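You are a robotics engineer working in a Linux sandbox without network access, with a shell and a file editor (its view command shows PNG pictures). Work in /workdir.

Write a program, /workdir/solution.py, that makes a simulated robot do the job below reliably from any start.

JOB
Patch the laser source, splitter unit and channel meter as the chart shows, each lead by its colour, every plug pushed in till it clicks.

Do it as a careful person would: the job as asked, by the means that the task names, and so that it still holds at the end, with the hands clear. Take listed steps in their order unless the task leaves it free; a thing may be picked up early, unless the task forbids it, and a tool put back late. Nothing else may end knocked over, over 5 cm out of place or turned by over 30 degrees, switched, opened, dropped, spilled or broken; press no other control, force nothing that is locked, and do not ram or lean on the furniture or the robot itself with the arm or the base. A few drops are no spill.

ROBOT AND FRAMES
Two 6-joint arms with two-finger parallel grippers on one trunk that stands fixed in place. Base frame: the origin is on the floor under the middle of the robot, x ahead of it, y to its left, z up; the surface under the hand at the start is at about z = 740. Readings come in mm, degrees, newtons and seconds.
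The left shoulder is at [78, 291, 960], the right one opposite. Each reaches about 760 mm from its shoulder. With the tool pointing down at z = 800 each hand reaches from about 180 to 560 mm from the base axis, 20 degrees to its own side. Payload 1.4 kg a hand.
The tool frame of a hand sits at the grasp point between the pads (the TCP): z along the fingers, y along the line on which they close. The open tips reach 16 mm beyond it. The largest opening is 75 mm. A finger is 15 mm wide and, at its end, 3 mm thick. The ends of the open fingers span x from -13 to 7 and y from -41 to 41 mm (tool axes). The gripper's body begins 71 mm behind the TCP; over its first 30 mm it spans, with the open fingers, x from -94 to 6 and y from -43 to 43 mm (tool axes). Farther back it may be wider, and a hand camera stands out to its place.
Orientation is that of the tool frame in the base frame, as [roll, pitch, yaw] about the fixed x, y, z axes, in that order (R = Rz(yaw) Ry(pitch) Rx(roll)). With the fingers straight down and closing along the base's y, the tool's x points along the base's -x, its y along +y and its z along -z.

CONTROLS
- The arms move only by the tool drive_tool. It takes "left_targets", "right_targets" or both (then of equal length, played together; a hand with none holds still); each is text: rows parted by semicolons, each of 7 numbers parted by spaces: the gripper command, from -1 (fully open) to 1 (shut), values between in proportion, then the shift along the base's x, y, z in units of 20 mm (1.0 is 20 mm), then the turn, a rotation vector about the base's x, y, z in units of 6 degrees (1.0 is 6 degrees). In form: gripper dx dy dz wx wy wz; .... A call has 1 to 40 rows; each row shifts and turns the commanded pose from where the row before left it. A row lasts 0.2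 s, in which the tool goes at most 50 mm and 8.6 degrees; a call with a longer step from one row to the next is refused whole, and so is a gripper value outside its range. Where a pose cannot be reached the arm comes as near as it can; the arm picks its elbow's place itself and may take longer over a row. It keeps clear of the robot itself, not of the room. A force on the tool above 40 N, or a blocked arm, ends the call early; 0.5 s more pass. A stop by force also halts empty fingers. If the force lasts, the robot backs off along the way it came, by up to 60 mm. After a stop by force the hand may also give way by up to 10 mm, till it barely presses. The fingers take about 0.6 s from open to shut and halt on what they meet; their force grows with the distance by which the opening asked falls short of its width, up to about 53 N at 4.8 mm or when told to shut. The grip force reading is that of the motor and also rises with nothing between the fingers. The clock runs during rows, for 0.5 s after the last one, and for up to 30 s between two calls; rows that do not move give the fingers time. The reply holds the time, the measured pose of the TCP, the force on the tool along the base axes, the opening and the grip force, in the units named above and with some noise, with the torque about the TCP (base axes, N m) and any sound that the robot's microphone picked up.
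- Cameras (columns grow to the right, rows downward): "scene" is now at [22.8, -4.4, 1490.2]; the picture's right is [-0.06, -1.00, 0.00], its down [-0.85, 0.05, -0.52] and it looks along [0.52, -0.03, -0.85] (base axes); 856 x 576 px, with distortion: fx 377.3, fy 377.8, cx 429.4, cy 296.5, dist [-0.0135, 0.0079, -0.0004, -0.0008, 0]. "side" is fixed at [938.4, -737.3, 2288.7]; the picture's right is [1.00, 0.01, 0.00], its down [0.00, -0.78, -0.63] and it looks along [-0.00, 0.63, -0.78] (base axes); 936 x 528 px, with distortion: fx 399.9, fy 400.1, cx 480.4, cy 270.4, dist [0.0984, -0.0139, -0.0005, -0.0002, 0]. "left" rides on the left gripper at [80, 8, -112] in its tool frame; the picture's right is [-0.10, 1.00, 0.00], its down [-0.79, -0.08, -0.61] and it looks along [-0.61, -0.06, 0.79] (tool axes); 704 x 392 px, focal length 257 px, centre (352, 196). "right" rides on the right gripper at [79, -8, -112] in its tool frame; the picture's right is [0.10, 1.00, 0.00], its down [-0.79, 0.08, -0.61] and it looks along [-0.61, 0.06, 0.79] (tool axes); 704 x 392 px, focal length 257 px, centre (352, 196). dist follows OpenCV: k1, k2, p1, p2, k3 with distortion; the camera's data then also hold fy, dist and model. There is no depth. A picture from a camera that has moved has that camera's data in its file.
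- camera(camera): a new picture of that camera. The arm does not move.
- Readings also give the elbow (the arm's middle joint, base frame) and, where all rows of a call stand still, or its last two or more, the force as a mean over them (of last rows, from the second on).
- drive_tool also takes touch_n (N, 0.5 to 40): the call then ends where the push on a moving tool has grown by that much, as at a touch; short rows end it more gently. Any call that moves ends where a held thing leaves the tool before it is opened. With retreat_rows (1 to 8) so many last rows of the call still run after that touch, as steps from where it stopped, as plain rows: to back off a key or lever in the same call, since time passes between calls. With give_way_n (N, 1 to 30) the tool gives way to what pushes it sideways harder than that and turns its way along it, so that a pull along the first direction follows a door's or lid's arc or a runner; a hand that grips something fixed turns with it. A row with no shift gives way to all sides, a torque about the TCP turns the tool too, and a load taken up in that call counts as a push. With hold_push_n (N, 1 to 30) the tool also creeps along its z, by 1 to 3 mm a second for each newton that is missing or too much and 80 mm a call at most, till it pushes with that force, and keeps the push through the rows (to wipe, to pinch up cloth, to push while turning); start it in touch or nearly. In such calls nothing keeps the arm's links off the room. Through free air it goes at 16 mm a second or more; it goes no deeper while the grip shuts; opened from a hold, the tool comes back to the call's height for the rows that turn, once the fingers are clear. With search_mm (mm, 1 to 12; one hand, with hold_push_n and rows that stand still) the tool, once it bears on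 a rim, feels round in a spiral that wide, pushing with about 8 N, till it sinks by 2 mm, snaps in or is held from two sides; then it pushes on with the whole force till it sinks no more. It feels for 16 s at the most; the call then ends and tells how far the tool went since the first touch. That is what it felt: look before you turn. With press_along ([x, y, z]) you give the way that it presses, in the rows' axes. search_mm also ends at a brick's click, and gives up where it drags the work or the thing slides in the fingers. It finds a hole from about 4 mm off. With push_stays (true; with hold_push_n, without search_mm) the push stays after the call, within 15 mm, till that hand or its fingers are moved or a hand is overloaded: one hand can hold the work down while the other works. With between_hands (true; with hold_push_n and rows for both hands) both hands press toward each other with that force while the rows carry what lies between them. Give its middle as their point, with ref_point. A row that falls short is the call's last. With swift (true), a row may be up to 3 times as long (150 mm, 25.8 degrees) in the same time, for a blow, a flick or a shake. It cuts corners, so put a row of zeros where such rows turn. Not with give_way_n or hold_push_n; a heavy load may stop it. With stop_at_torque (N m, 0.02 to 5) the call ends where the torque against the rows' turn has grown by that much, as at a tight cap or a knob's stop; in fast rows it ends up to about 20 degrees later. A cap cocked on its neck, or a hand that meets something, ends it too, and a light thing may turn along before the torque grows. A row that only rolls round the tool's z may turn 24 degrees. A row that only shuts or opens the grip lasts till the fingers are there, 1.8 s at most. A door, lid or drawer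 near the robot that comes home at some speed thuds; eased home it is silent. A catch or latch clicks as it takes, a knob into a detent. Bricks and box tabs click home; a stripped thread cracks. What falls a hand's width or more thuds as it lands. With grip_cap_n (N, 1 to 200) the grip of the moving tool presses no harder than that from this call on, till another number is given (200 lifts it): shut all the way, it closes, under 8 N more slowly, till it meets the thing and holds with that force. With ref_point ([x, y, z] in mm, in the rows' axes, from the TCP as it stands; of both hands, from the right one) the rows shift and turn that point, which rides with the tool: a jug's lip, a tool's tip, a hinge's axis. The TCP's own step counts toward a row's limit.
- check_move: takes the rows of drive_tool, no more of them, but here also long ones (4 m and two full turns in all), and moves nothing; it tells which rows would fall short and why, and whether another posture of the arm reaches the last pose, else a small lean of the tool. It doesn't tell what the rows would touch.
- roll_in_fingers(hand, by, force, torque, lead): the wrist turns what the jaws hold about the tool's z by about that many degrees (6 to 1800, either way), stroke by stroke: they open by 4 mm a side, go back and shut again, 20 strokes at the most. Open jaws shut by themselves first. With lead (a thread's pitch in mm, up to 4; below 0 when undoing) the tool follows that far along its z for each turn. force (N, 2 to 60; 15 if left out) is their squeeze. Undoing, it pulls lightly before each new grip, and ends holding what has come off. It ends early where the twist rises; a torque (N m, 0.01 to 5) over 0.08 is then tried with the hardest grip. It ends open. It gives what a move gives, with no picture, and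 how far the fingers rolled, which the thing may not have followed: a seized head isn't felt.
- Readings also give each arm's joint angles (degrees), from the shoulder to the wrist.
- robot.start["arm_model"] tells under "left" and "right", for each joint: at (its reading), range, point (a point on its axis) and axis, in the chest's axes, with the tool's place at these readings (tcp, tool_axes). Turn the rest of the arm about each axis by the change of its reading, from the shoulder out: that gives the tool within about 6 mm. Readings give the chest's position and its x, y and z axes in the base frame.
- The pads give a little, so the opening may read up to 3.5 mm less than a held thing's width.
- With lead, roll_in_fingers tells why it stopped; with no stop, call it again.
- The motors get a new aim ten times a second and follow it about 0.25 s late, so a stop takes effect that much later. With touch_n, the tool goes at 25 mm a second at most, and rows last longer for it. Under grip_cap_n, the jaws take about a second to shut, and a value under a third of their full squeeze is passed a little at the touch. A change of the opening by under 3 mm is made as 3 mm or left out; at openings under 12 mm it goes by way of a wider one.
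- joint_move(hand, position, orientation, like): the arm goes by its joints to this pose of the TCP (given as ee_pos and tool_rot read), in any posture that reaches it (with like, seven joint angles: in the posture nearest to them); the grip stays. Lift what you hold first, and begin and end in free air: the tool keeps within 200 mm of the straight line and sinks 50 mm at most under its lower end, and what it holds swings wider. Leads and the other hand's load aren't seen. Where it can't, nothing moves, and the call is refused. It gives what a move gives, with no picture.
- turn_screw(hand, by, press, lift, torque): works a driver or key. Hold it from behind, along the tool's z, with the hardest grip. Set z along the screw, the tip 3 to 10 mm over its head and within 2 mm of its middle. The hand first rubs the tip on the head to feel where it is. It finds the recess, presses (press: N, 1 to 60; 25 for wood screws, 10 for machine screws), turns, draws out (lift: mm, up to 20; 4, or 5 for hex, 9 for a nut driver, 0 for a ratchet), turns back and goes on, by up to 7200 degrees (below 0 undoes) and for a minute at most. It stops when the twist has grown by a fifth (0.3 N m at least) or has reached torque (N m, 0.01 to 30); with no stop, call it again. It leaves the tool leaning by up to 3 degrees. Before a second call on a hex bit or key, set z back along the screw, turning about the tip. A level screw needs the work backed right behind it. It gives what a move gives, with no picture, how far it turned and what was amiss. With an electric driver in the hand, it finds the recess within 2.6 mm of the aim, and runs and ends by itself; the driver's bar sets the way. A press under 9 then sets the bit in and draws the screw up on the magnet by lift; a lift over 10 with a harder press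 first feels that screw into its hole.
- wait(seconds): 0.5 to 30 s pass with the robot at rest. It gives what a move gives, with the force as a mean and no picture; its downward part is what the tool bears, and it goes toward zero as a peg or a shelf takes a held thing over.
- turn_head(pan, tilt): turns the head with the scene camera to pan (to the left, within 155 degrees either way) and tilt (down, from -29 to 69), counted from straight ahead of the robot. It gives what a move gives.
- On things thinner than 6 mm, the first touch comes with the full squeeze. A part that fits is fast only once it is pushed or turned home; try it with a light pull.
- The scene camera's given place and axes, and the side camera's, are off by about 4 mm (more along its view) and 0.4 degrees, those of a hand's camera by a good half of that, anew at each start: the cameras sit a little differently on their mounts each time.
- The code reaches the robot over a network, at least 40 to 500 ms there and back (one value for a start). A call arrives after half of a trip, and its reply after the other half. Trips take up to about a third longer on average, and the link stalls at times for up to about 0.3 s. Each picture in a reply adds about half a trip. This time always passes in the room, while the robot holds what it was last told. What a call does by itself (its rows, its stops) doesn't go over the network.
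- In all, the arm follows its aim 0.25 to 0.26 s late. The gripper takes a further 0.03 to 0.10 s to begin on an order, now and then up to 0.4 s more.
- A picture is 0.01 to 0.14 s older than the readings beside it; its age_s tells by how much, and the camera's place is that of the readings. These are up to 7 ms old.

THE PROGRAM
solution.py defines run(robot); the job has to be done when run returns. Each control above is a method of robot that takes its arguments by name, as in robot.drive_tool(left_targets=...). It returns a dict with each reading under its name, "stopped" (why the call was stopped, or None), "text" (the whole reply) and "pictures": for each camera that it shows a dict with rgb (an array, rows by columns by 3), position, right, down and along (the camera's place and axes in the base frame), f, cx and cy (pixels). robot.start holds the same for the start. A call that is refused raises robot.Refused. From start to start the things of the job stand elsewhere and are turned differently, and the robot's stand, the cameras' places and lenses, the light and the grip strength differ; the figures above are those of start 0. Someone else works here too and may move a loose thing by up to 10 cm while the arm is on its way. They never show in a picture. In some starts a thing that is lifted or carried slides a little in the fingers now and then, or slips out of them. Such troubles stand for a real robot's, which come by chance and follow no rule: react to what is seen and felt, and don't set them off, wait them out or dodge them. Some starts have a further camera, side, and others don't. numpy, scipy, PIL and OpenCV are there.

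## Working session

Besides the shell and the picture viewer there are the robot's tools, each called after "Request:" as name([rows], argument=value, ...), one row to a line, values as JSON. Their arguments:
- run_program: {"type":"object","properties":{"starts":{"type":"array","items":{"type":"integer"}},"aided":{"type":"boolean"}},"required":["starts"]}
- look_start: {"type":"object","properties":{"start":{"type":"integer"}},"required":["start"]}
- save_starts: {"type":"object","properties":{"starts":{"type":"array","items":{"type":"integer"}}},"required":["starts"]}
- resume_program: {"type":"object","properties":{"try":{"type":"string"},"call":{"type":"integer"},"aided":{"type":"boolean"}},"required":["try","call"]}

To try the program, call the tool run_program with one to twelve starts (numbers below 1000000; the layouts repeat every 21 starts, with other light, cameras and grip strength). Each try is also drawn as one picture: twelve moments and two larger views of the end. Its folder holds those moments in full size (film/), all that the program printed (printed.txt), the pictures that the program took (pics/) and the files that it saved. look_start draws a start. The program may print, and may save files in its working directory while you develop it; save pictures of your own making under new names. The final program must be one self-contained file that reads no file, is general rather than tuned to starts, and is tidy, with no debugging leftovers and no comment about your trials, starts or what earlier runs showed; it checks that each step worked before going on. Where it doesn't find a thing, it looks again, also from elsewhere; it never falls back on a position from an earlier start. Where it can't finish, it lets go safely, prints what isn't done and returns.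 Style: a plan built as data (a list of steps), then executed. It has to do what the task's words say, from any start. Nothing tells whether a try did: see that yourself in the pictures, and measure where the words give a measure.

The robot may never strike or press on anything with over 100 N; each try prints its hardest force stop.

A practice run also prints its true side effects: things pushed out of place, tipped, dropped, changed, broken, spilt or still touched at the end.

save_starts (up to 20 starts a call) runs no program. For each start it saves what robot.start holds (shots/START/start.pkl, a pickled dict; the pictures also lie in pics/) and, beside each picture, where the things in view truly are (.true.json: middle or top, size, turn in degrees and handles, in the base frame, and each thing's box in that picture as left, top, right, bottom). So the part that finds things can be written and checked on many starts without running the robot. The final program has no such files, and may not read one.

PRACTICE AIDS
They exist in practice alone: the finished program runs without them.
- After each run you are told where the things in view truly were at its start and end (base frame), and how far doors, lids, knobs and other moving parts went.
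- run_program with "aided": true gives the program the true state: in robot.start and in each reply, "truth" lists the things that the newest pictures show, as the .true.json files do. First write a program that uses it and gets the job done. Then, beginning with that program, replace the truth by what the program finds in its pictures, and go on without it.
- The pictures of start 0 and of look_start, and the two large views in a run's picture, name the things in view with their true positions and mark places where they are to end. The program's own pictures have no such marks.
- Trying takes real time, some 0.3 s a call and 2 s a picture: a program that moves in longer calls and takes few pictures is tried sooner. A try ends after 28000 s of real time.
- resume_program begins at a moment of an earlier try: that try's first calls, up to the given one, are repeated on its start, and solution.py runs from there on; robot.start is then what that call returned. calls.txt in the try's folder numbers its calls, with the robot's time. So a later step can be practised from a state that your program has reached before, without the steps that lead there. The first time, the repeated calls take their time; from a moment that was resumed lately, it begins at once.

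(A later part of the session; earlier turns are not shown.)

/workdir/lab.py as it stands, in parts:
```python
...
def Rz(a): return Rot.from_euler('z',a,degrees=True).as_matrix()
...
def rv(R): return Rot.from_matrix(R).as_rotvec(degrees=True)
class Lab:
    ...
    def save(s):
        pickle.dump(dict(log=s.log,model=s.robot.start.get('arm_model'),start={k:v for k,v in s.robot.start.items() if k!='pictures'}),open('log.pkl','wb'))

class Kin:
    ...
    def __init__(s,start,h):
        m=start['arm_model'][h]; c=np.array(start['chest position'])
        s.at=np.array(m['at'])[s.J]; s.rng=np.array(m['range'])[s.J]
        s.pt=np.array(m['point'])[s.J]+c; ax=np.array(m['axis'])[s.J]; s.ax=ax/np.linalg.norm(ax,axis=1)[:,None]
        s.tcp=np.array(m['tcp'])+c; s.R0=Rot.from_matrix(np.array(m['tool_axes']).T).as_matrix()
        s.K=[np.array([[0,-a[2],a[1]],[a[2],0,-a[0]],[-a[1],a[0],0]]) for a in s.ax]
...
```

```bash
cd /workdir; cat > sfm.py <<'E'
import sys,pickle,cv2,numpy as np
from lab import *
from scipy.optimize import least_squares
from scipy.sparse import lil_matrix
run=sys.argv[1]
D=pickle.load(open(f'runs/{run}/log.pkl','rb')); V=[l for l in D['log'] if l['cam']!='scene']
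f=257.1; K=np.array([[f,0,351.5],[0,f,195.5],[0,0,1]])
sift=cv2.SIFT_create(3000,contrastThreshold=0.02)
masks={}
for h in('left','right'):
    st=np.array([l['pic']['rgb'].mean(2) for l in V if l['cam']==h]); m=(np.percentile(st,80,axis=0)<95).astype(np.uint8)
    masks[h]=1-cv2.dilate(m,np.ones((11,11)))
F=[]
for l in V:
    g=cv2.cvtColor(l['pic']['rgb'],cv2.COLOR_RGB2GRAY); g=cv2.createCLAHE(2,(4,4)).apply(g)
    g2=cv2.resize(g,None,fx=2,fy=2,interpolation=cv2.INTER_CUBIC)
    k,d=sift.detectAndCompute(g2,cv2.resize(masks[l['cam']],None,fx=2,fy=2))
    p=(np.array([x.pt for x in k])-0.25+0.5)/2-0.5
    d=np.sqrt(d/d.sum(1,keepdims=True)); F.append((p,d))
Rs=[np.array([l['pic'][k] for k in('right','down','along')]).T for l in V]; Rs=[Rot.from_matrix(R).as_matrix() for R in Rs]
Cs=[np.array(l['pic']['position']) for l in V]
n=len(V); par={}
def find(a):
    while par.setdefault(a,a)!=a: par[a]=par[par[a]]; a=par[a]
    return a
bf=cv2.BFMatcher()
for i in range(n):
    dist=[np.linalg.norm(Cs[i]-Cs[j])+3*np.linalg.norm(rv(Rs[i]@Rs[j].T)) for j in range(n)]
    for j in np.argsort(dist)[1:12]:
        m=bf.knnMatch(F[i][1],F[j][1],k=2); m=[a for a,b in m if a.distance<0.72*b.distance]
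        if len(m)<15: continue
        a=F[i][0][[x.queryIdx for x in m]]; b=F[j][0][[x.trainIdx for x in m]]
        E_,inl=cv2.findEssentialMat(a,b,K,cv2.RANSAC,0.999,0.6)
        if inl is None or inl.sum()<14: continue
        for x,o in zip(m,inl.ravel()):
            if o: par[find((i,x.queryIdx))]=find((int(j),x.trainIdx))
T={}
for a in list(par): T.setdefault(find(a),[]).append(a)
T=[t for t in T.values() if len(t)>=3 and len({a[0] for a in t})==len(t)]
def tri(t,Rs,Cs):
    A=np.zeros((3,3));b=np.zeros(3)
    for i,k in t:
        d=Rs[i]@np.r_[(F[i][0][k]-K[:2,2])/f,1]; d/=np.linalg.norm(d); M=np.eye(3)-np.outer(d,d); A+=M;b+=M@Cs[i]
    return np.linalg.solve(A+1e-9*np.eye(3),b)
X=np.array([tri(t,Rs,Cs) for t in T]); ok=(X[:,0]>200)&(X[:,0]<1200)&(np.abs(X[:,1])<900)&(X[:,2]>600)&(X[:,2]<1100)
T=[t for t,o in zip(T,ok) if o]; X=X[ok]; print(len(T),'tracks',sum(map(len,T)))
R0=np.array(Rs);C0=np.array(Cs); R=R0.copy(); C=C0.copy()
ci=np.array([a[0] for t in T for a in t]); pi=np.array([k for k,t in enumerate(T) for a in t]); uv=np.array([F[a[0]][0][a[1]] for t in T for a in t])
import scipy.sparse as sp, scipy.sparse.linalg as sl
for it in range(60):
    s=max(0.4,15*0.85**it)
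    d=X[pi]-C[ci]; P=np.einsum('nij,ni->nj',R[ci],d); z=np.maximum(P[:,2],20)
    r=P[:,:2]/z[:,None]*f+K[:2,2]-uv; w=1/np.sqrt(1+(r**2).sum(1)/s**2)/0.4
    Jp=np.zeros((len(r),2,3)); Jp[:,0,0]=f/z;Jp[:,1,1]=f/z;Jp[:,:,2]=-f*P[:,:2]/z[:,None]**2
    JX=np.einsum('nab,ncb->nac',Jp,R[ci]); Jw=np.cross(JX,d[:,None,:]); 
    blk=np.concatenate([-JX,Jw,JX],2)*w[:,None,None]
    cols=np.concatenate([ci[:,None]*6+np.arange(6),n*6+pi[:,None]*3+np.arange(3)],1)
    J=sp.csr_matrix((blk.ravel(),(np.repeat(np.arange(2*len(r)),9),np.repeat(cols,2,0).ravel())),shape=(2*len(r),n*6+3*len(X)))
    pw=np.r_[np.tile([1/15.]*3+[1/0.15]*3,n),np.full(3*len(X),0)]; pr=np.r_[np.c_[C-C0,Rot.from_matrix(R@R0.transpose(0,2,1)).as_rotvec()].ravel(),np.zeros(3*len(X))]
    H=J.T@J+sp.diags(pw**2+1e-4); g=J.T@(r*w[:,None]).ravel()+pw**2*pr
    dx=-sl.spsolve(H.tocsc(),g); c=dx[:n*6].reshape(n,6); C+=c[:,:3]; R=Rot.from_rotvec(c[:,3:]).as_matrix()@R; X+=np.clip(dx[n*6:].reshape(-1,3),-30,30)
e=np.linalg.norm(r,axis=1); print('med err',np.median(e),'inl',(e<1).mean(),'per view',np.bincount(ci[e<1],minlength=n))
pickle.dump(dict(R=R,C=C,X=X,cnt=np.bincount(ci[e<1],minlength=n)),open(f'runs/{run}/sfm.pkl','wb'))
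E
time python3 sfm.py 005_start0; time python3 sfm.py 005_start1
```

```text
Still running in the background as job /tmp/bash_jobs.1000/e8078da61801 (pid 1340).
```

```bash
cat /tmp/bash_jobs.1000/e8078da61801/stdout /tmp/bash_jobs.1000/e8078da61801/stderr; top -bn1 | head -12
```

```text
top - 05:40:49 up 41 min,  0 users,  load average: 1.00, 0.92, 0.55
Tasks: 83 total, 2 running, 81 sleep, 0 d-sleep, 0 stopped, 0 zombie
%Cpu(s): 47.9 us,  0.0 sy,  0.0 ni, 41.7 id,  0.0 wa,  0.0 hi,  0.0 si, 10.4 st 
MiB Mem :   3984.7 total,   2902.2 free,   1070.4 used,    231.4 buff/cache     
MiB Swap:      0.0 total,      0.0 free,      0.0 used.   2914.3 avail Mem 

  PID USER      PR  NI    VIRT    RES    SHR S  %CPU  %MEM     TIME+ COMMAND
 1343 agent     20   0 1641384 744536  60264 R  94.2  18.2  10:59.90 python3.13
  706 root      20   0       0      0      0 I   5.0   0.0   0:05.81 kdamond.0
    1 root      10 -10   64624  12624   9960 S   0.0   0.3   0:07.95 process_a+
    2 root      20   0       0      0      0 S   0.0   0.0   0:00.00 kthreadd
    3 root      20   0       0      0      0 S   0.0   0.0   0:00.00 pool_work+
```

```bash
kill -- -$(cat /tmp/bash_jobs.1000/e8078da61801/pid); cd /workdir; python3 - <<'E'
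s=open('sfm.py').read()
s=s.replace("dx=-sl.spsolve(H.tocsc(),g);","""H=H.tocsr(); m=n*6; Hpp=H[m:,m:].tobsr((3,3)); Hi=sp.bsr_matrix((np.linalg.inv(Hpp.data),Hpp.indices,Hpp.indptr),shape=Hpp.shape).tocsr(); B=H[:m,m:]; BH=B@Hi
    dc=-np.linalg.solve(H[:m,:m].toarray()-(BH@B.T).toarray(),g[:m]-BH@g[m:]); dx=np.r_[dc,-Hi@(g[m:]+B.T@dc)];""")
s=s.replace("SIFT_create(3000","SIFT_create(1500")
open('sfm.py','w').write(s)
E
(time timeout 500 python3 -u sfm.py 005_start0) 2>&1 | tail -8 & (timeout 500 python3 -u sfm.py 005_start1); wait
```

```text
2615 tracks 13383
med err 0.18860856053910607 inl 0.905252932825226 per view [165  91 266 144 146 194 234 225  97 206 112 210 145 161  31 104 204 214 157 101 132 110 215 172 191  92 116 121 140 290 167 288 249 139 195 131 219 250 122 226 193 221 168 178 294 281  86 259 184
 144 154 250 172 224 122  77  22 124 174 254 105 185 182 233 118 113 138  87 134 125 135 207]
3049 tracks 15958
med err 0.20152512414406104 inl 0.8954129590174207 per view [239 267 329 183 176 122 326 259 140 254 312 218 330 212  58 163 220 313 197 127 160 133 225 249 189  44 128 177 116 361 208 305 311 192 183 184 190 201 133 235 258 314 162 159 273 268 117 228 230
 220 211 242 166 180 174  89  17 172 159 300 115 182 258 226 125 115 156 117 202 174 119 192]

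real	0m57.599s
user	0m54.017s
sys	0m1.176s
```

```bash
cd /workdir; cat > sfm2.py <<'E'
import sys,pickle,cv2,numpy as np
from lab import *
from scipy.optimize import least_squares
run=sys.argv[1]
D=pickle.load(open(f'runs/{run}/log.pkl','rb')); V=[l for l in D['log'] if l['cam']!='scene']; S=pickle.load(open(f'runs/{run}/sfm.pkl','rb'))
R,C,X=S['R'],S['C'],S['X']; f=257.1; c0=np.array([351.5,195.5])
# tie to truth by the plugs' boxes
obs=[]
body=np.array([[x,y,z] for x in(-5.5,5.5) for y in(-3.5,20) for z in(-5,5)]+[[x,28.,z] for x in(-4.5,4.5) for z in(-4,4)]+[[x,-28.5,z] for x,z in((2,0),(-2,0),(0,2),(0,-2))])
for i,l in enumerate(V):
    if S['cnt'][i]<60: continue
    for t in l['truth']:
        if 'plug' in t['name'] and 'box' in t:
            b=np.array(t['box'],float)
            if b[0]<3 or b[1]<3 or b[2]>700 or b[3]>388: continue
            obs.append((i,body@Rz(t['yaw']).T+t['centre'],b))
def tf(x): return Rot.from_rotvec(x[:3]).as_matrix(),x[3:6],1+x[6]
o=np.array([450,50,770.])
def res(x):
    Q,t,s=tf(x); out=[]
    for i,P,b in obs:
        p=(P-((C[i]-o)@Q.T*s+o+t))@(Q@R[i]); u=p[:,:2]/p[:,2:]*f+c0
        out.append(np.r_[u.min(0),u.max(0)]-b+[0.5*x[7],0.5*x[7],-0.5*x[7],-0.5*x[7]]+x[8])
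    return np.concatenate(out)
x=np.zeros(9)
for sc in(10,3,1): x=least_squares(res,x,loss='cauchy',f_scale=sc).x
print(len(obs),x,np.median(np.abs(res(x))))
Q,t,s=tf(x); C=(C-o)@Q.T*s+o+t; X=(X-o)@Q.T*s+o+t; R=Q@R
pickle.dump(dict(R=R,C=C,X=X,cnt=S['cnt']),open(f'runs/{run}/sfm2.pkl','wb'))
m=(X[:,0]>480)&(X[:,0]<900)&(X[:,1]>-150)&(X[:,1]<300)&(X[:,2]>700)&(X[:,2]<1000)
im=np.full((900,1500,3),255,np.uint8)
for p in X[m]:
    cv2.circle(im,(int((p[0]-480)*3),int((1000-p[2])*3)),1,(0,0,0),-1)
    if p[0]<620: cv2.circle(im,(int((300-p[1])*2.5+100),int((620-p[0])*2.5)),1,(0,0,255),-1)
cv2.imwrite('v/a.png',im)
m=(X[:,0]>500)&(X[:,0]<580)&(X[:,1]>-150)&(X[:,1]<300)&(X[:,2]>740)&(X[:,2]<810)
print(np.histogram(X[m,0],np.arange(520,570,1.))[0])
m=(X[:,0]>560)&(X[:,0]<700)&(X[:,1]>-150)&(X[:,1]<300)&(X[:,2]>780)&(X[:,2]<830)
print(np.histogram(X[m,2],np.arange(790,830,1.))[0])
E
python3 sfm2.py 005_start1; python3 sfm2.py 005_start0
```

```text
Traceback (most recent call last):
  File "/workdir/sfm2.py", line 26, in <module>
    for sc in(10,3,1): x=least_squares(res,x,loss='cauchy',f_scale=sc).x
                         ~~~~~~~~~~~~~^^^^^^^^^^^^^^^^^^^^^^^^^^^^^^^^
  File "/workdir/sfm2.py", line 24, in res
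    return np.concatenate(out)
           ~~~~~~~~~~~~~~^^^^^
ValueError: need at least one array to concatenate
Traceback (most recent call last):
  File "/workdir/sfm2.py", line 26, in <module>
    for sc in(10,3,1): x=least_squares(res,x,loss='cauchy',f_scale=sc).x
                         ~~~~~~~~~~~~~^^^^^^^^^^^^^^^^^^^^^^^^^^^^^^^^
  File "/workdir/sfm2.py", line 24, in res
    return np.concatenate(out)
           ~~~~~~~~~~~~~~^^^^^
ValueError: need at least one array to concatenate
```

View /workdir/v/a.png

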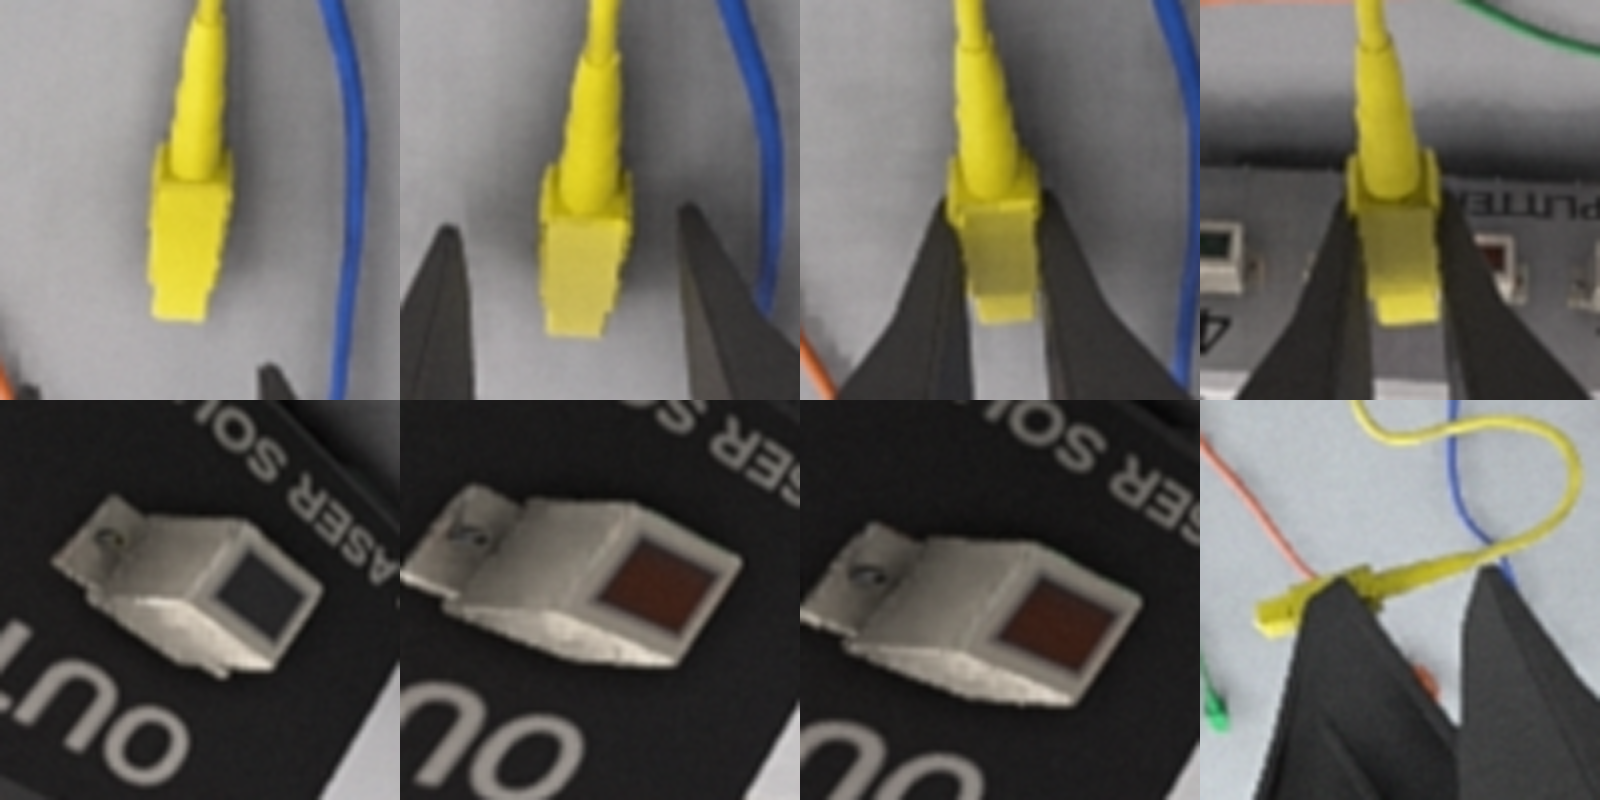

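```bash
cd /workdir; python3 -c "
import pickle
D=pickle.load(open('runs/005_start0/log.pkl','rb'))
print(D['log'][3]['truth'][:3]); print(D['log'][3]['r'].keys())"
```

```text
[{'name': 'red test lead', 'centre': [316.0, -101.0, 742.0], 'corners': [[290.0, 98.0, 745.0], [290.0, 98.0, 745.0], [341.0, -299.0, 745.0], [341.0, -299.0, 745.0]], 'top_z': 745.0}, {'name': 'red test plug', 'centre': [286.0, 126.0, 745.0], 'size': [11.0, 10.0, 57.0], 'yaw': 7.0, 'tilt': 90, 'foot_top_z': [740.0, 750.0]}, {'name': 'red test plug', 'centre': [345.0, -327.0, 745.0], 'size': [11.0, 10.0, 57.0], 'yaw': -173.0, 'tilt': 90, 'foot_top_z': [740.0, 750.0]}]
dict_keys(['stopped', 'text', 'time', 'left_ee_pos', 'left_tool_rot', 'left_ft_force', 'left_moment', 'left_opening', 'left_finger_force', 'left_joint angles', 'left_elbow', 'right_ee_pos', 'right_tool_rot', 'right_ft_force', 'right_moment', 'right_opening', 'right_finger_force', 'right_joint angles', 'right_elbow', "left joints allow a turn about the tool's z of", 'chest position', 'chest axes', 'head pan, tilt'])
```

```bash
cd /workdir; python3 - <<'E'
s=open('sfm2.py').read()
a=s.index('obs=[]'); b=s.index('Q,t,s=tf(x); C=')
new='''obs=[]
from scipy.ndimage import map_coordinates
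plugs={tuple(t['centre']):t for l in V for t in l['truth'] if 'plug' in t['name']}
for i,l in enumerate(V):
    if S['cnt'][i]<60: continue
    rgb=l['pic']['rgb'].astype(float); sat=(rgb.max(2)-rgb.min(2))/(rgb.max(2)+10)
    m=(sat>0.35).astype(np.uint8)
    for t in plugs.values():
        ax=Rz(t['yaw'])[:,1]; P=np.array(t['centre'])+ax*12
        p=(P-C[i])@R[i]
        if p[2]<50: continue
        u=p[:2]/p[2]*f+c0
        if not(40<u[0]<660 and 30<u[1]<360): continue
        k=max(3,int(7*f/p[2])); o_=cv2.morphologyEx(m,cv2.MORPH_OPEN,cv2.getStructuringElement(cv2.MORPH_ELLIPSE,(k,k)))
        nn,lab,st,ce=cv2.connectedComponentsWithStats(o_)
        if nn<2: continue
        j=1+np.argmin(np.linalg.norm(ce[1:]-u,axis=1))
        if np.linalg.norm(ce[j]-u)<25*f/p[2] and st[j,4]<700*(f/p[2])**2: obs.append((i,np.array(t['centre']),ax,ce[j]))
def tf(x): return Rot.from_rotvec(x[:3]).as_matrix(),x[3:6],1+x[6]
o=np.array([450,50,770.])
def res(x):
    Q,t,s=tf(x); out=[]
    for i,P,ax,b in obs:
        p=(P+ax*(12+x[7])-((C[i]-o)@Q.T*s+o+t))@(Q@R[i]); out.append((p[:2]/p[2]*f+c0-b)*p[2]/f)
    return np.concatenate(out)
x=np.zeros(8)
for sc in(10,3,1): x=least_squares(res,x,loss='cauchy',f_scale=sc).x
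np.set_printoptions(precision=4);print(len(obs),x,np.median(np.abs(res(x))))
'''
open('sfm2.py','w').write(s[:a]+new+s[b:])
E
python3 sfm2.py 005_start1; python3 sfm2.py 005_start0
```

```text
177 [  0.0005   0.0246   0.0175  40.5262  -3.4608 -46.1941   0.2908  -9.0121] 0.6762158530558029
[54 15  5  2  4  0  1  0  0  0  0  1  3  1  0  0  1  0  0  1  0  0  0  0  0  1  0  0  0  0  0  0  1  0  0  0  0  0  0  0  0  0  0  0  0  0  0  0  0]
[  0   0   0   0   0   0   0   0   0   0   0   0   0   0   0   0   0   0   1   0   0   1   3   3   6  34 111  22   8   1   2   0   0   0   0   0   0   0   0]
83 [ -0.0163  -0.0138   0.0322  77.4022  -5.3712 -76.9003   0.5289  -7.8403] 0.8345095834448589
[264  33   7   9   3   2   3   1   0   0   2   1   0   0   0   0   0   0   0   0   0   0   1   0   0   0   0   0   0   0   0   0   0   0   0   0   0   0   0   0   0   0   0   0   0   0   0   0   0]
[ 0  0  0  0  0  0  0  0  0  0  0  0  0  0  0  0  0  0  0  0  0  0  1  0  4 15 66 97 30  6  2  0  0  0  0  0  0  0  0]
```

```bash
cd /workdir; python3 - <<'E'
s=open('sfm2.py').read()
s=s.replace("# tie to","""C0=np.array([l['pic']['position'] for l in V]); g=S['cnt']>60
a=C[g]-C[g].mean(0); b=C0[g]-C0[g].mean(0); Q=Rot.align_vectors(b,a)[0].as_matrix(); s=(b*(a@Q.T)).sum()/(a*a).sum()
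X=(X-C[g].mean(0))@Q.T*s+C0[g].mean(0); C=(C-C[g].mean(0))@Q.T*s+C0[g].mean(0); R=Q@R; print('scale',s)
# tie to""").replace("np.arange(520,570,1.)","np.arange(520,570,1.)")
open('sfm2.py','w').write(s)
E
python3 sfm2.py 005_start1; python3 sfm2.py 005_start0
```

```text
scale 1.267541530095108
260 [ 0.0001  0.0045  0.0182  3.3668 -3.6945 -1.5501  0.0176 -8.3891] 0.701719708808328
[29 11  3  3  3  0  1  0  0  0  1  1  2  1  0  0  1  0  0  1  0  0  0  0  0  1  0  0  0  0  0  2  0  0  0  0  0  0  0  0  0  0  0  0  0  0  0  0  0]
[  0   0   0   0   0   0   0   0   0   0   0   0   0   0   0   0   0   0   1   0   0   1   3   2   8  36 101  23   6   2   1   1   0   0   0   0   0   0   0]
scale 1.5476409621119054
244 [-0.0037  0.0065  0.0203 -8.1799 -6.2094 -0.61   -0.0188 -7.7072] 0.699450091995506
[23  6  8  3  2  3  0  0  0  2  1  0  0  0  0  0  0  0  0  0  1  0  0  0  0  0  0  0  0  0  0  0  0  0  0  0  0  0  0  0  0  0  0  0  0  0  0  0  0]
[  0   0   0   0   0   0   0   0   0   0   0   0   0   0   0   0   0   0   0   0   0   0   0   1   0   9  22 100  46  18   3   0   0   0   0   0   0   0   0]
```

View /workdir/v/a.png

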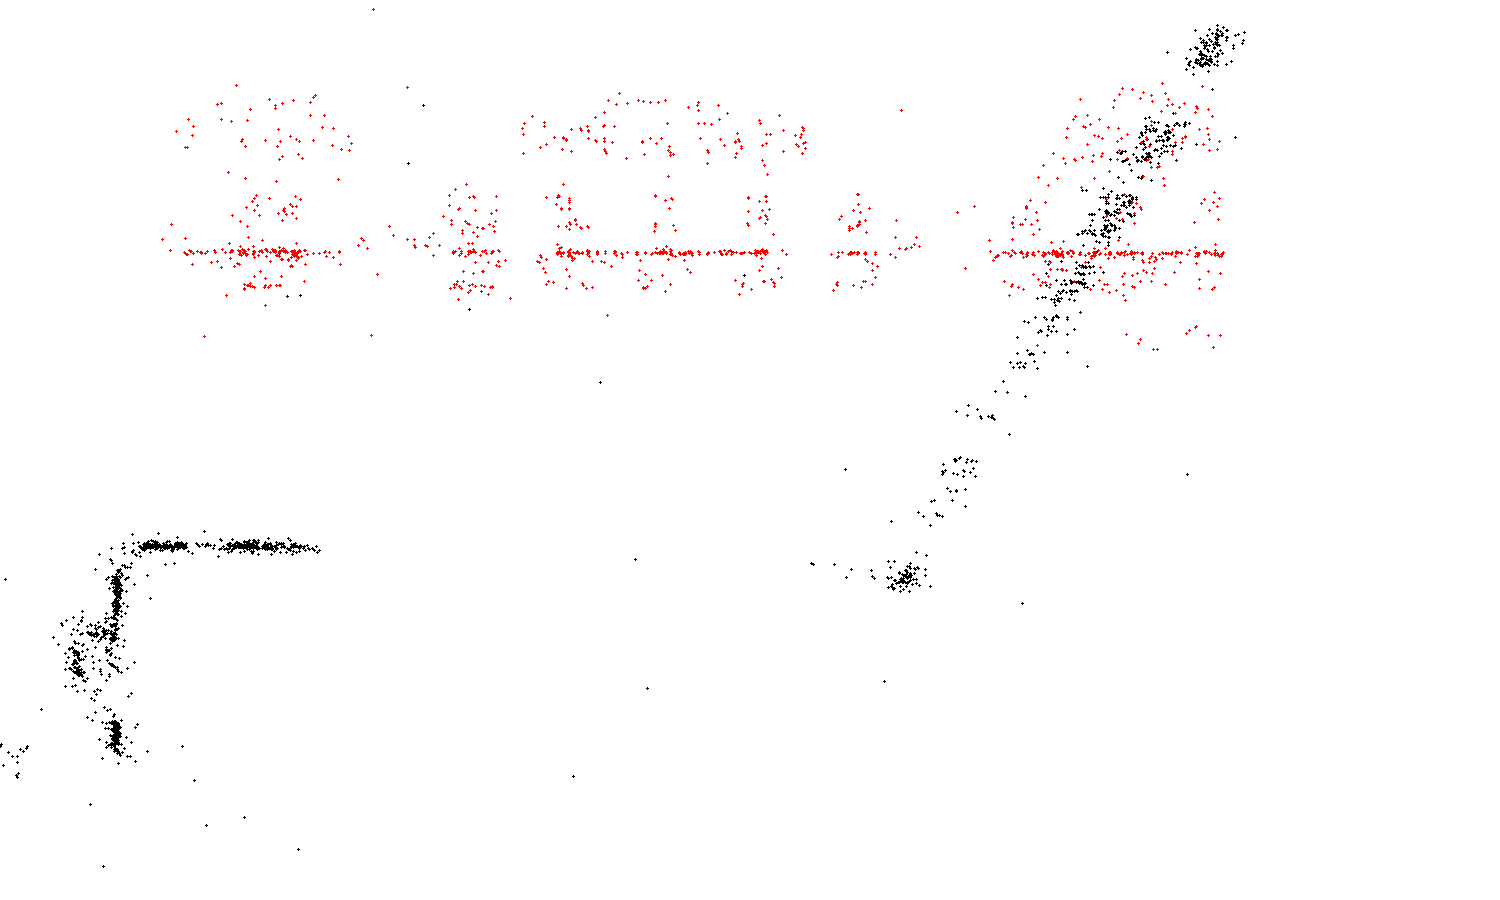

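```bash
cd /workdir; cat > ortho.py <<'E'
import sys,pickle,cv2,numpy as np
from lab import *
from scipy.optimize import least_squares
f=257.1; c0=np.array([351.5,195.5])
def load(run):
    D=pickle.load(open(f'runs/{run}/log.pkl','rb')); V=[l for l in D['log'] if l['cam']!='scene']; S=pickle.load(open(f'runs/{run}/sfm2.pkl','rb'))
    R,C,X=S['R'],S['C'],S['X']
    fr=(np.abs(X[:,0]-519)<4)&(X[:,2]>745)&(X[:,2]<812)&(X[:,1]>-150)&(X[:,1]<300)&(np.abs(X[:,2]-781)>11)
    tp=(np.abs(X[:,2]-817)<3)&(X[:,0]>525)&(X[:,0]<600)
    o=np.array([519,50,745.])
    def res(x):
        Y=(X-o)@Rot.from_rotvec(x[:3]).as_matrix().T+o
        return np.r_[Y[fr,0]-x[3],Y[tp,2]-x[4]]
    x=least_squares(res,[0,0,0,519,817],loss='cauchy',f_scale=0.3).x; print(np.degrees(x[:3]),x[3:])
    Q=Rot.from_rotvec(x[:3]).as_matrix(); 
    masks={}
    for h in('left','right'):
        st=np.array([l['pic']['rgb'].mean(2) for l in V if l['cam']==h]); m=(np.percentile(st,80,axis=0)<95).astype(np.uint8)
        masks[h]=cv2.dilate(m,np.ones((9,9)))
    return D,V,Q@R,(C-o)@Q.T+o,(X-o)@Q.T+o,S['cnt'],x,masks
def ortho(V,R,C,cnt,masks,P,n,mincos=0.6,maxd=300):
    st=[]
    for i,l in enumerate(V):
        if cnt[i]<80: continue
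        d=P-C[i]; p=d@R[i]; u=(p[...,:2]/np.maximum(p[...,2:],1)*f+c0).astype(np.float32)
        im=cv2.remap(l['pic']['rgb'].astype(np.float32),u[...,0],u[...,1],cv2.INTER_CUBIC,borderValue=(np.nan,)*3)
        m=cv2.remap(masks[l['cam']],u[...,0],u[...,1],cv2.INTER_NEAREST,borderValue=1)>0
        r=np.linalg.norm(d,axis=-1); m|=(-(d@n)/r<mincos)|(r>maxd)
        im[m]=np.nan; st.append(im.astype(np.float16))
    return np.nan_to_num(np.nanmedian(np.array(st),0).astype(np.float32))
if __name__=='__main__':
    import warnings; warnings.simplefilter('ignore')
    D,V,R,C,X,cnt,x,masks=load(sys.argv[1])
    y,z=np.meshgrid(np.arange(270,-150,-.25),np.arange(825,735,-.25)); out=[]
    for xx in(x[3],x[3]-13.3):
        P=np.stack([np.full_like(y,xx),y,z],-1); im=ortho(V,R,C,cnt,masks,P,np.array([-1,0,0.])); out.append(im)
    np.save('v/portplane.npy',out[1])
    y,xx=np.meshgrid(np.arange(270,-150,-.25),np.arange(570,505,-.25))
    out.append(ortho(V,R,C,cnt,masks,np.stack([xx,y,np.full_like(y,x[4])],-1),np.array([0,0,1.]),0.4,400))
    im=np.vstack(out)[:,:,::-1]; cv2.imwrite('v/a.png',np.clip(im*1.3,0,255))
E
python3 ortho.py 005_start0
```

```text
[ 0.08 -0.35  0.09] [518.71 818.03][ WARN:0@25.248] global loadsave.cpp:1063 imwrite_ Unsupported depth image for selected encoder is fallbacked to CV_8U.
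```

View /workdir/v/a.png

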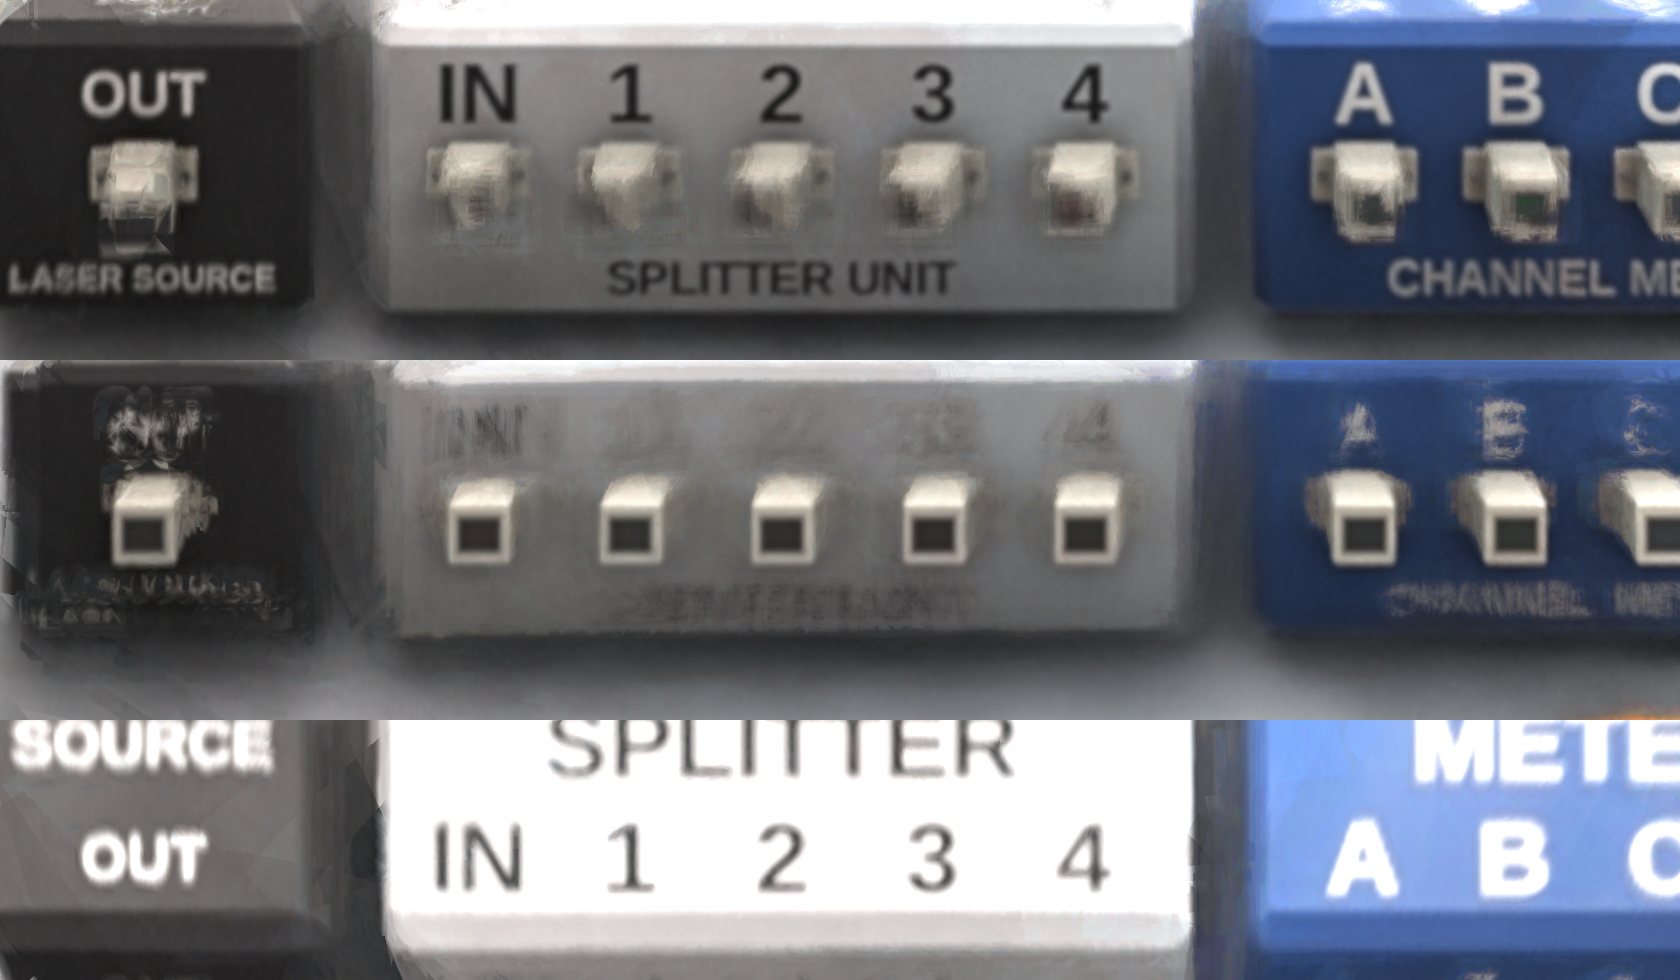

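```bash
cd /workdir; cat > errfit.py <<'E'
import sys
from ortho import *
for run in sys.argv[1:]:
  D,V,R,C,X,cnt,x,masks=load(run)
  for h in('left','right'):
    K=Kin(D['start'],h); I=[i for i,l in enumerate(V) if l['cam']==h and cnt[i]>80]
    Q=np.array([np.array(V[i]['r'][h+'_joint angles'])[K.J] for i in I])
    Rt=np.array([rpy(V[i]['r'][h+'_tool_rot']) for i in I]); Pt=np.array([V[i]['r'][h+'_ee_pos'] for i in I])
    Rc=np.array([np.array([V[i]['pic'][k] for k in('right','down','along')]).T for i in I]); Pc=np.array([V[i]['pic']['position'] for i in I])
    mR=Rot.from_matrix(Rt.transpose(0,2,1)@Rc).mean().as_matrix(); mp=np.einsum('nij,ni->nj',Rt,Pc-Pt).mean(0)
    Tr=R[I]@mR.T; Tp=C[I]-Tr@mp
    ew=Rot.from_matrix(Tr@Rt.transpose(0,2,1)).as_rotvec(degrees=True); ep=Tp-Pt
    print(run,h,'mount',mp,'fk err',np.abs(np.array([K.fk(q)[0] for q in Q])-Pt).max())
    print(' pos err mean',ep.mean(0),'sd',ep.std(0),' rot mean',ew.mean(0),'sd',ew.std(0))
    dq=np.array([K.ik(p,r,q)[0]-q for p,r,q in zip(Tp,Tr,Q)]); print(' dq mean',dq.mean(0),'sd',dq.std(0))
    def feats(q):
        p,r,J,P,A=K.fk(q,True); m=[0,1.0,0.9,0.4,0.35,0.7]; com=[P[0],(P[1]+P[2])/2,(P[2]+P[3])/2,(P[3]+P[4])/2,P[5],(P[5]+p)/2]
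        return np.array([sum(np.cross(com[k]-P[j],[0,0,-9.8*m[k]])@A[j] for k in range(j,6))/1000 for j in range(6)])
    G=np.array([feats(q) for q in Q])
    def model(x,k):
        dq=x[:6]+x[12:18]*G[k]+x[18:24]*np.tanh(G[k]/0.03)+x[30:36]*np.radians(Q[k]-Q.mean(0))
        p,r=K.fk(Q[k]+dq); p0,r0=K.fk(Q[k]); p=p+Pt[k]-p0; r=r@r0.T@Rt[k]
        B=Rot.from_rotvec(x[24:27],degrees=True).as_matrix()
        return (p+r@(mp+x[6:9])-K.pt[0])@B.T+K.pt[0]+x[27:30], B@r@Rot.from_rotvec(x[9:12],degrees=True).as_matrix()@mR
    for name,sig in dict(offs=[3]*6+[3]*3+[.3]*3+[1e-4]*24,comp=[3]*6+[3]*3+[.3]*3+[1]*6+[1e-4]*18,back=[3]*6+[3]*3+[.3]*3+[1]*6+[1]*6+[1e-4]*12,base=[3]*6+[3]*3+[.3]*3+[1]*6+[1]*6+[1]*3+[3]*3+[1e-4]*6,all=[3]*6+[3]*3+[.3]*3+[1]*6+[1]*6+[1]*3+[3]*3+[2]*6).items():
        def res(x,pr=True):
            o=[]
            for k,i in enumerate(I):
                p,r=model(x,k); o.append(np.r_[(p+r[:,2]*140)-(C[i]+R[i][:,2]*140),3*rv(r@R[i].T)])
            return np.r_[np.ravel(o),x/sig] if pr else np.array(o)
        xx=least_squares(res,np.zeros(36),x_scale=sig).x; e=res(xx,False)
        print('  ',name,'rms',e[:,:3].std(0),e[:,3:].std(0)/3,'| off',xx[:6],'mnt',xx[6:12]); 
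        if name in('comp','all'): print('       comp',xx[12:18],'bl',xx[18:24],'base',xx[24:30],'gain',xx[30:])
    pickle.dump((Q,dq,G),open(f'v/dq_{run}_{h}.pkl','wb'))
E
python3 errfit.py 005_start0 005_start1
```

```text
[ 0.08 -0.35  0.09] [518.71 818.03]
005_start0 left mount [  79.19    8.48 -111.98] fk err 0.838012721332575
 pos err mean [ -2.78 -12.16   1.96] sd [4.21 1.95 4.1 ]  rot mean [-4.39 -2.83  4.35] sd [0.88 1.09 0.51]
 dq mean [ 1.   -3.22  5.24 -6.15 -0.42  6.02] sd [0.37 0.88 2.24 1.52 0.39 0.26]
   offs rms [2.59 2.53 3.28] [0.52 0.36 0.14] | off [ 0.75 -1.56  3.3  -4.94 -0.88  5.79] mnt [ 0.99 -0.51 -1.72 -0.01 -0.74 -0.04]
   comp rms [1.31 2.09 0.98] [0.47 0.49 0.15] | off [ 0.76 -6.7   5.21 -4.35 -0.45  5.8 ] mnt [ 1.99 -1.57  6.62  0.14 -0.14 -0.02]
       comp [ 0.    0.37 -0.26  0.34  1.8   0.28] bl [ 0. -0.  0.  0.  0.  0.] base [ 0. -0. -0. -0.  0. -0.] gain [ 0.  0. -0.  0. -0.  0.]
   back rms [1.29 2.1  0.98] [0.47 0.49 0.13] | off [ 0.77 -6.05  4.71 -4.35 -0.47  5.81] mnt [ 1.96 -1.56  6.76  0.14 -0.16 -0.02]
   base rms [0.45 0.55 0.35] [0.1  0.12 0.07] | off [-0.32 -0.85  0.44 -4.03 -1.15  4.92] mnt [-0.55 -3.87  4.47  0.05  0.06  0.03]
   all rms [0.46 0.42 0.25] [0.05 0.09 0.06] | off [-0.33 -0.17  1.01 -4.52 -1.15  4.89] mnt [-0.69 -3.85  3.49  0.05  0.06  0.03]
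       comp [-0.   -0.   -0.07  0.2   0.14  0.  ] bl [-0.   -0.02  0.11  0.03  0.08  0.03] base [  0.05  -0.56   0.04 -16.37   2.23   0.36] gain [-0.21 -0.02 -0.53 -0.29 -0.08  0.  ]
005_start0 right mount [  79.34   -8.13 -111.69] fk err 0.7716588639865449
 pos err mean [-3.49 -1.6  -3.  ] sd [0.95 0.94 1.59]  rot mean [ 0.84 -0.12  0.75] sd [0.23 0.25 0.25]
 dq mean [-0.13 -1.35  3.12 -2.52 -0.84 -0.72] sd [0.15 0.46 1.13 0.61 0.15 0.22]
   offs rms [0.78 0.75 1.17] [0.23 0.14 0.13] | off [-0.1  -0.17  1.31 -1.52 -0.87 -0.68] mnt [ 2.29 -1.95 -1.46 -0.15 -0.28  0.03]
   comp rms [0.56 0.54 0.61] [0.14 0.14 0.13] | off [-0.05 -2.28  1.18 -1.53 -0.76 -0.65] mnt [ 2.21 -1.74  1.16 -0.12 -0.15  0.03]
       comp [-0.    0.16  0.1   0.19  0.75  0.24] bl [-0. -0.  0. -0.  0.  0.] base [-0. -0.  0. -0. -0. -0.] gain [ 0.  0. -0.  0. -0.  0.]
   back rms [0.54 0.5  0.61] [0.13 0.14 0.12] | off [-0.06 -2.08  1.09 -1.43 -0.78 -0.63] mnt [ 2.27 -1.74  1.32 -0.12 -0.16  0.03]
   base rms [0.32 0.31 0.28] [0.05 0.06 0.07] | off [-0.09  0.16  0.33 -1.43 -1.34 -0.53] mnt [ 1.46 -1.26  0.18 -0.04 -0.    0.02]
   all rms [0.3  0.26 0.26] [0.04 0.06 0.06] | off [-0.08  0.18  0.62 -1.42 -1.38 -0.52] mnt [ 1.32 -1.24  0.1  -0.07 -0.07  0.02]
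       comp [-0.    0.05  0.04  0.05 -0.1   0.01] bl [0.   0.02 0.07 0.07 0.04 0.03] base [ 0.12 -1.05 -0.01 -1.53 -2.22 -0.83] gain [-0.12 -0.18 -0.27 -0.28 -0.53  0.  ]
[-0.02 -0.59  0.03] [518.7  816.93]
005_start1 left mount [  79.21    7.2  -112.  ] fk err 0.6936615680348837
 pos err mean [-3.48 -1.93 -1.36] sd [1.64 2.34 1.09]  rot mean [ 0.73 -0.12 -0.11] sd [0.25 0.19 0.06]
 dq mean [0.8  0.04 0.1  0.29 0.83 0.51] sd [0.26 0.62 0.98 0.44 0.18 0.27]
   offs rms [0.55 1.03 0.72] [0.24 0.1  0.12] | off [ 0.2   0.58 -0.04  0.01  0.63  0.03] mnt [ 2.54 -3.21 -3.14  0.1  -0.22  0.07]
   comp rms [0.52 0.96 0.64] [0.21 0.08 0.12] | off [ 0.21  0.22 -0.95  0.03  0.62  0.04] mnt [ 2.46 -3.22 -2.11  0.06 -0.23  0.07]
       comp [0.   0.02 0.21 0.19 0.59 0.16] bl [-0.  0. -0.  0.  0.  0.] base [ 0. -0. -0.  0. -0. -0.] gain [-0. -0. -0.  0. -0.  0.]
   back rms [0.5  0.93 0.64] [0.2  0.08 0.12] | off [ 0.22  0.19 -0.83  0.02  0.59  0.04] mnt [ 2.41 -3.2  -2.    0.06 -0.26  0.07]
   base rms [0.32 0.41 0.16] [0.05 0.06 0.05] | off [0.27 0.29 0.1  0.04 0.23 0.22] mnt [ 2.68 -2.4  -2.16  0.08 -0.09  0.05]
   all rms [0.25 0.31 0.15] [0.04 0.06 0.05] | off [ 0.27  0.71  0.24 -0.15  0.24  0.22] mnt [ 2.57 -2.38 -2.73  0.09 -0.12  0.05]
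       comp [ 0.   -0.01  0.08  0.14  0.24 -0.  ] bl [-0.    0.08  0.03  0.09  0.05  0.02] base [-0.02 -1.04 -0.04  3.02 -1.14 -1.57] gain [-0.2   0.03 -0.24 -0.15 -0.27  0.02]
005_start1 right mount [  79.95   -7.78 -111.98] fk err 0.7694508330299072
 pos err mean [-0.78 -9.46 -4.35] sd [1.47 2.06 2.15]  rot mean [-0.92  2.47  1.23] sd [0.57 0.38 0.32]
 dq mean [-1.3   0.87 -0.8   2.07 -1.71 -2.26] sd [0.15 0.28 0.6  0.37 0.2  0.18]
   offs rms [0.58 1.09 0.64] [0.19 0.15 0.12] | off [-1.45  1.37 -1.15  2.05 -1.43 -2.3 ] mnt [ 1.66  0.92 -2.95 -0.35  0.06 -0.05]
   comp rms [0.35 1.1  0.53] [0.2  0.12 0.1 ] | off [-1.43  1.34 -1.83  2.04 -1.55 -2.31] mnt [ 1.74  0.77 -1.53 -0.24 -0.05 -0.04]
       comp [-0.   -0.01  0.13  0.49  0.44  0.13] bl [-0.  0. -0.  0.  0.  0.] base [-0. -0. -0.  0. -0. -0.] gain [-0.  0. -0.  0. -0.  0.]
   back rms [0.29 1.04 0.54] [0.18 0.13 0.09] | off [-1.44  1.15 -1.59  1.94 -1.61 -2.3 ] mnt [ 1.78  0.8  -1.28 -0.22 -0.09 -0.04]
   base rms [0.21 0.41 0.31] [0.07 0.09 0.06] | off [-0.62  0.62 -0.51  1.65 -1.95 -1.54] mnt [ 1.82  0.39 -1.47 -0.   -0.07 -0.03]
   all rms [0.2  0.32 0.3 ] [0.07 0.09 0.06] | off [-0.62  0.79 -0.27  1.38 -1.95 -1.53] mnt [ 1.62  0.38 -2.11 -0.04 -0.07 -0.03]
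       comp [ 0.   -0.02  0.08  0.39  0.07  0.  ] bl [ 0.    0.09 -0.03  0.2   0.11 -0.03] base [-0.13 -0.51 -0.07  7.09 -2.18 -1.01] gain [-0.3  -0.15 -0.15  0.07 -0.14 -0.01]
```

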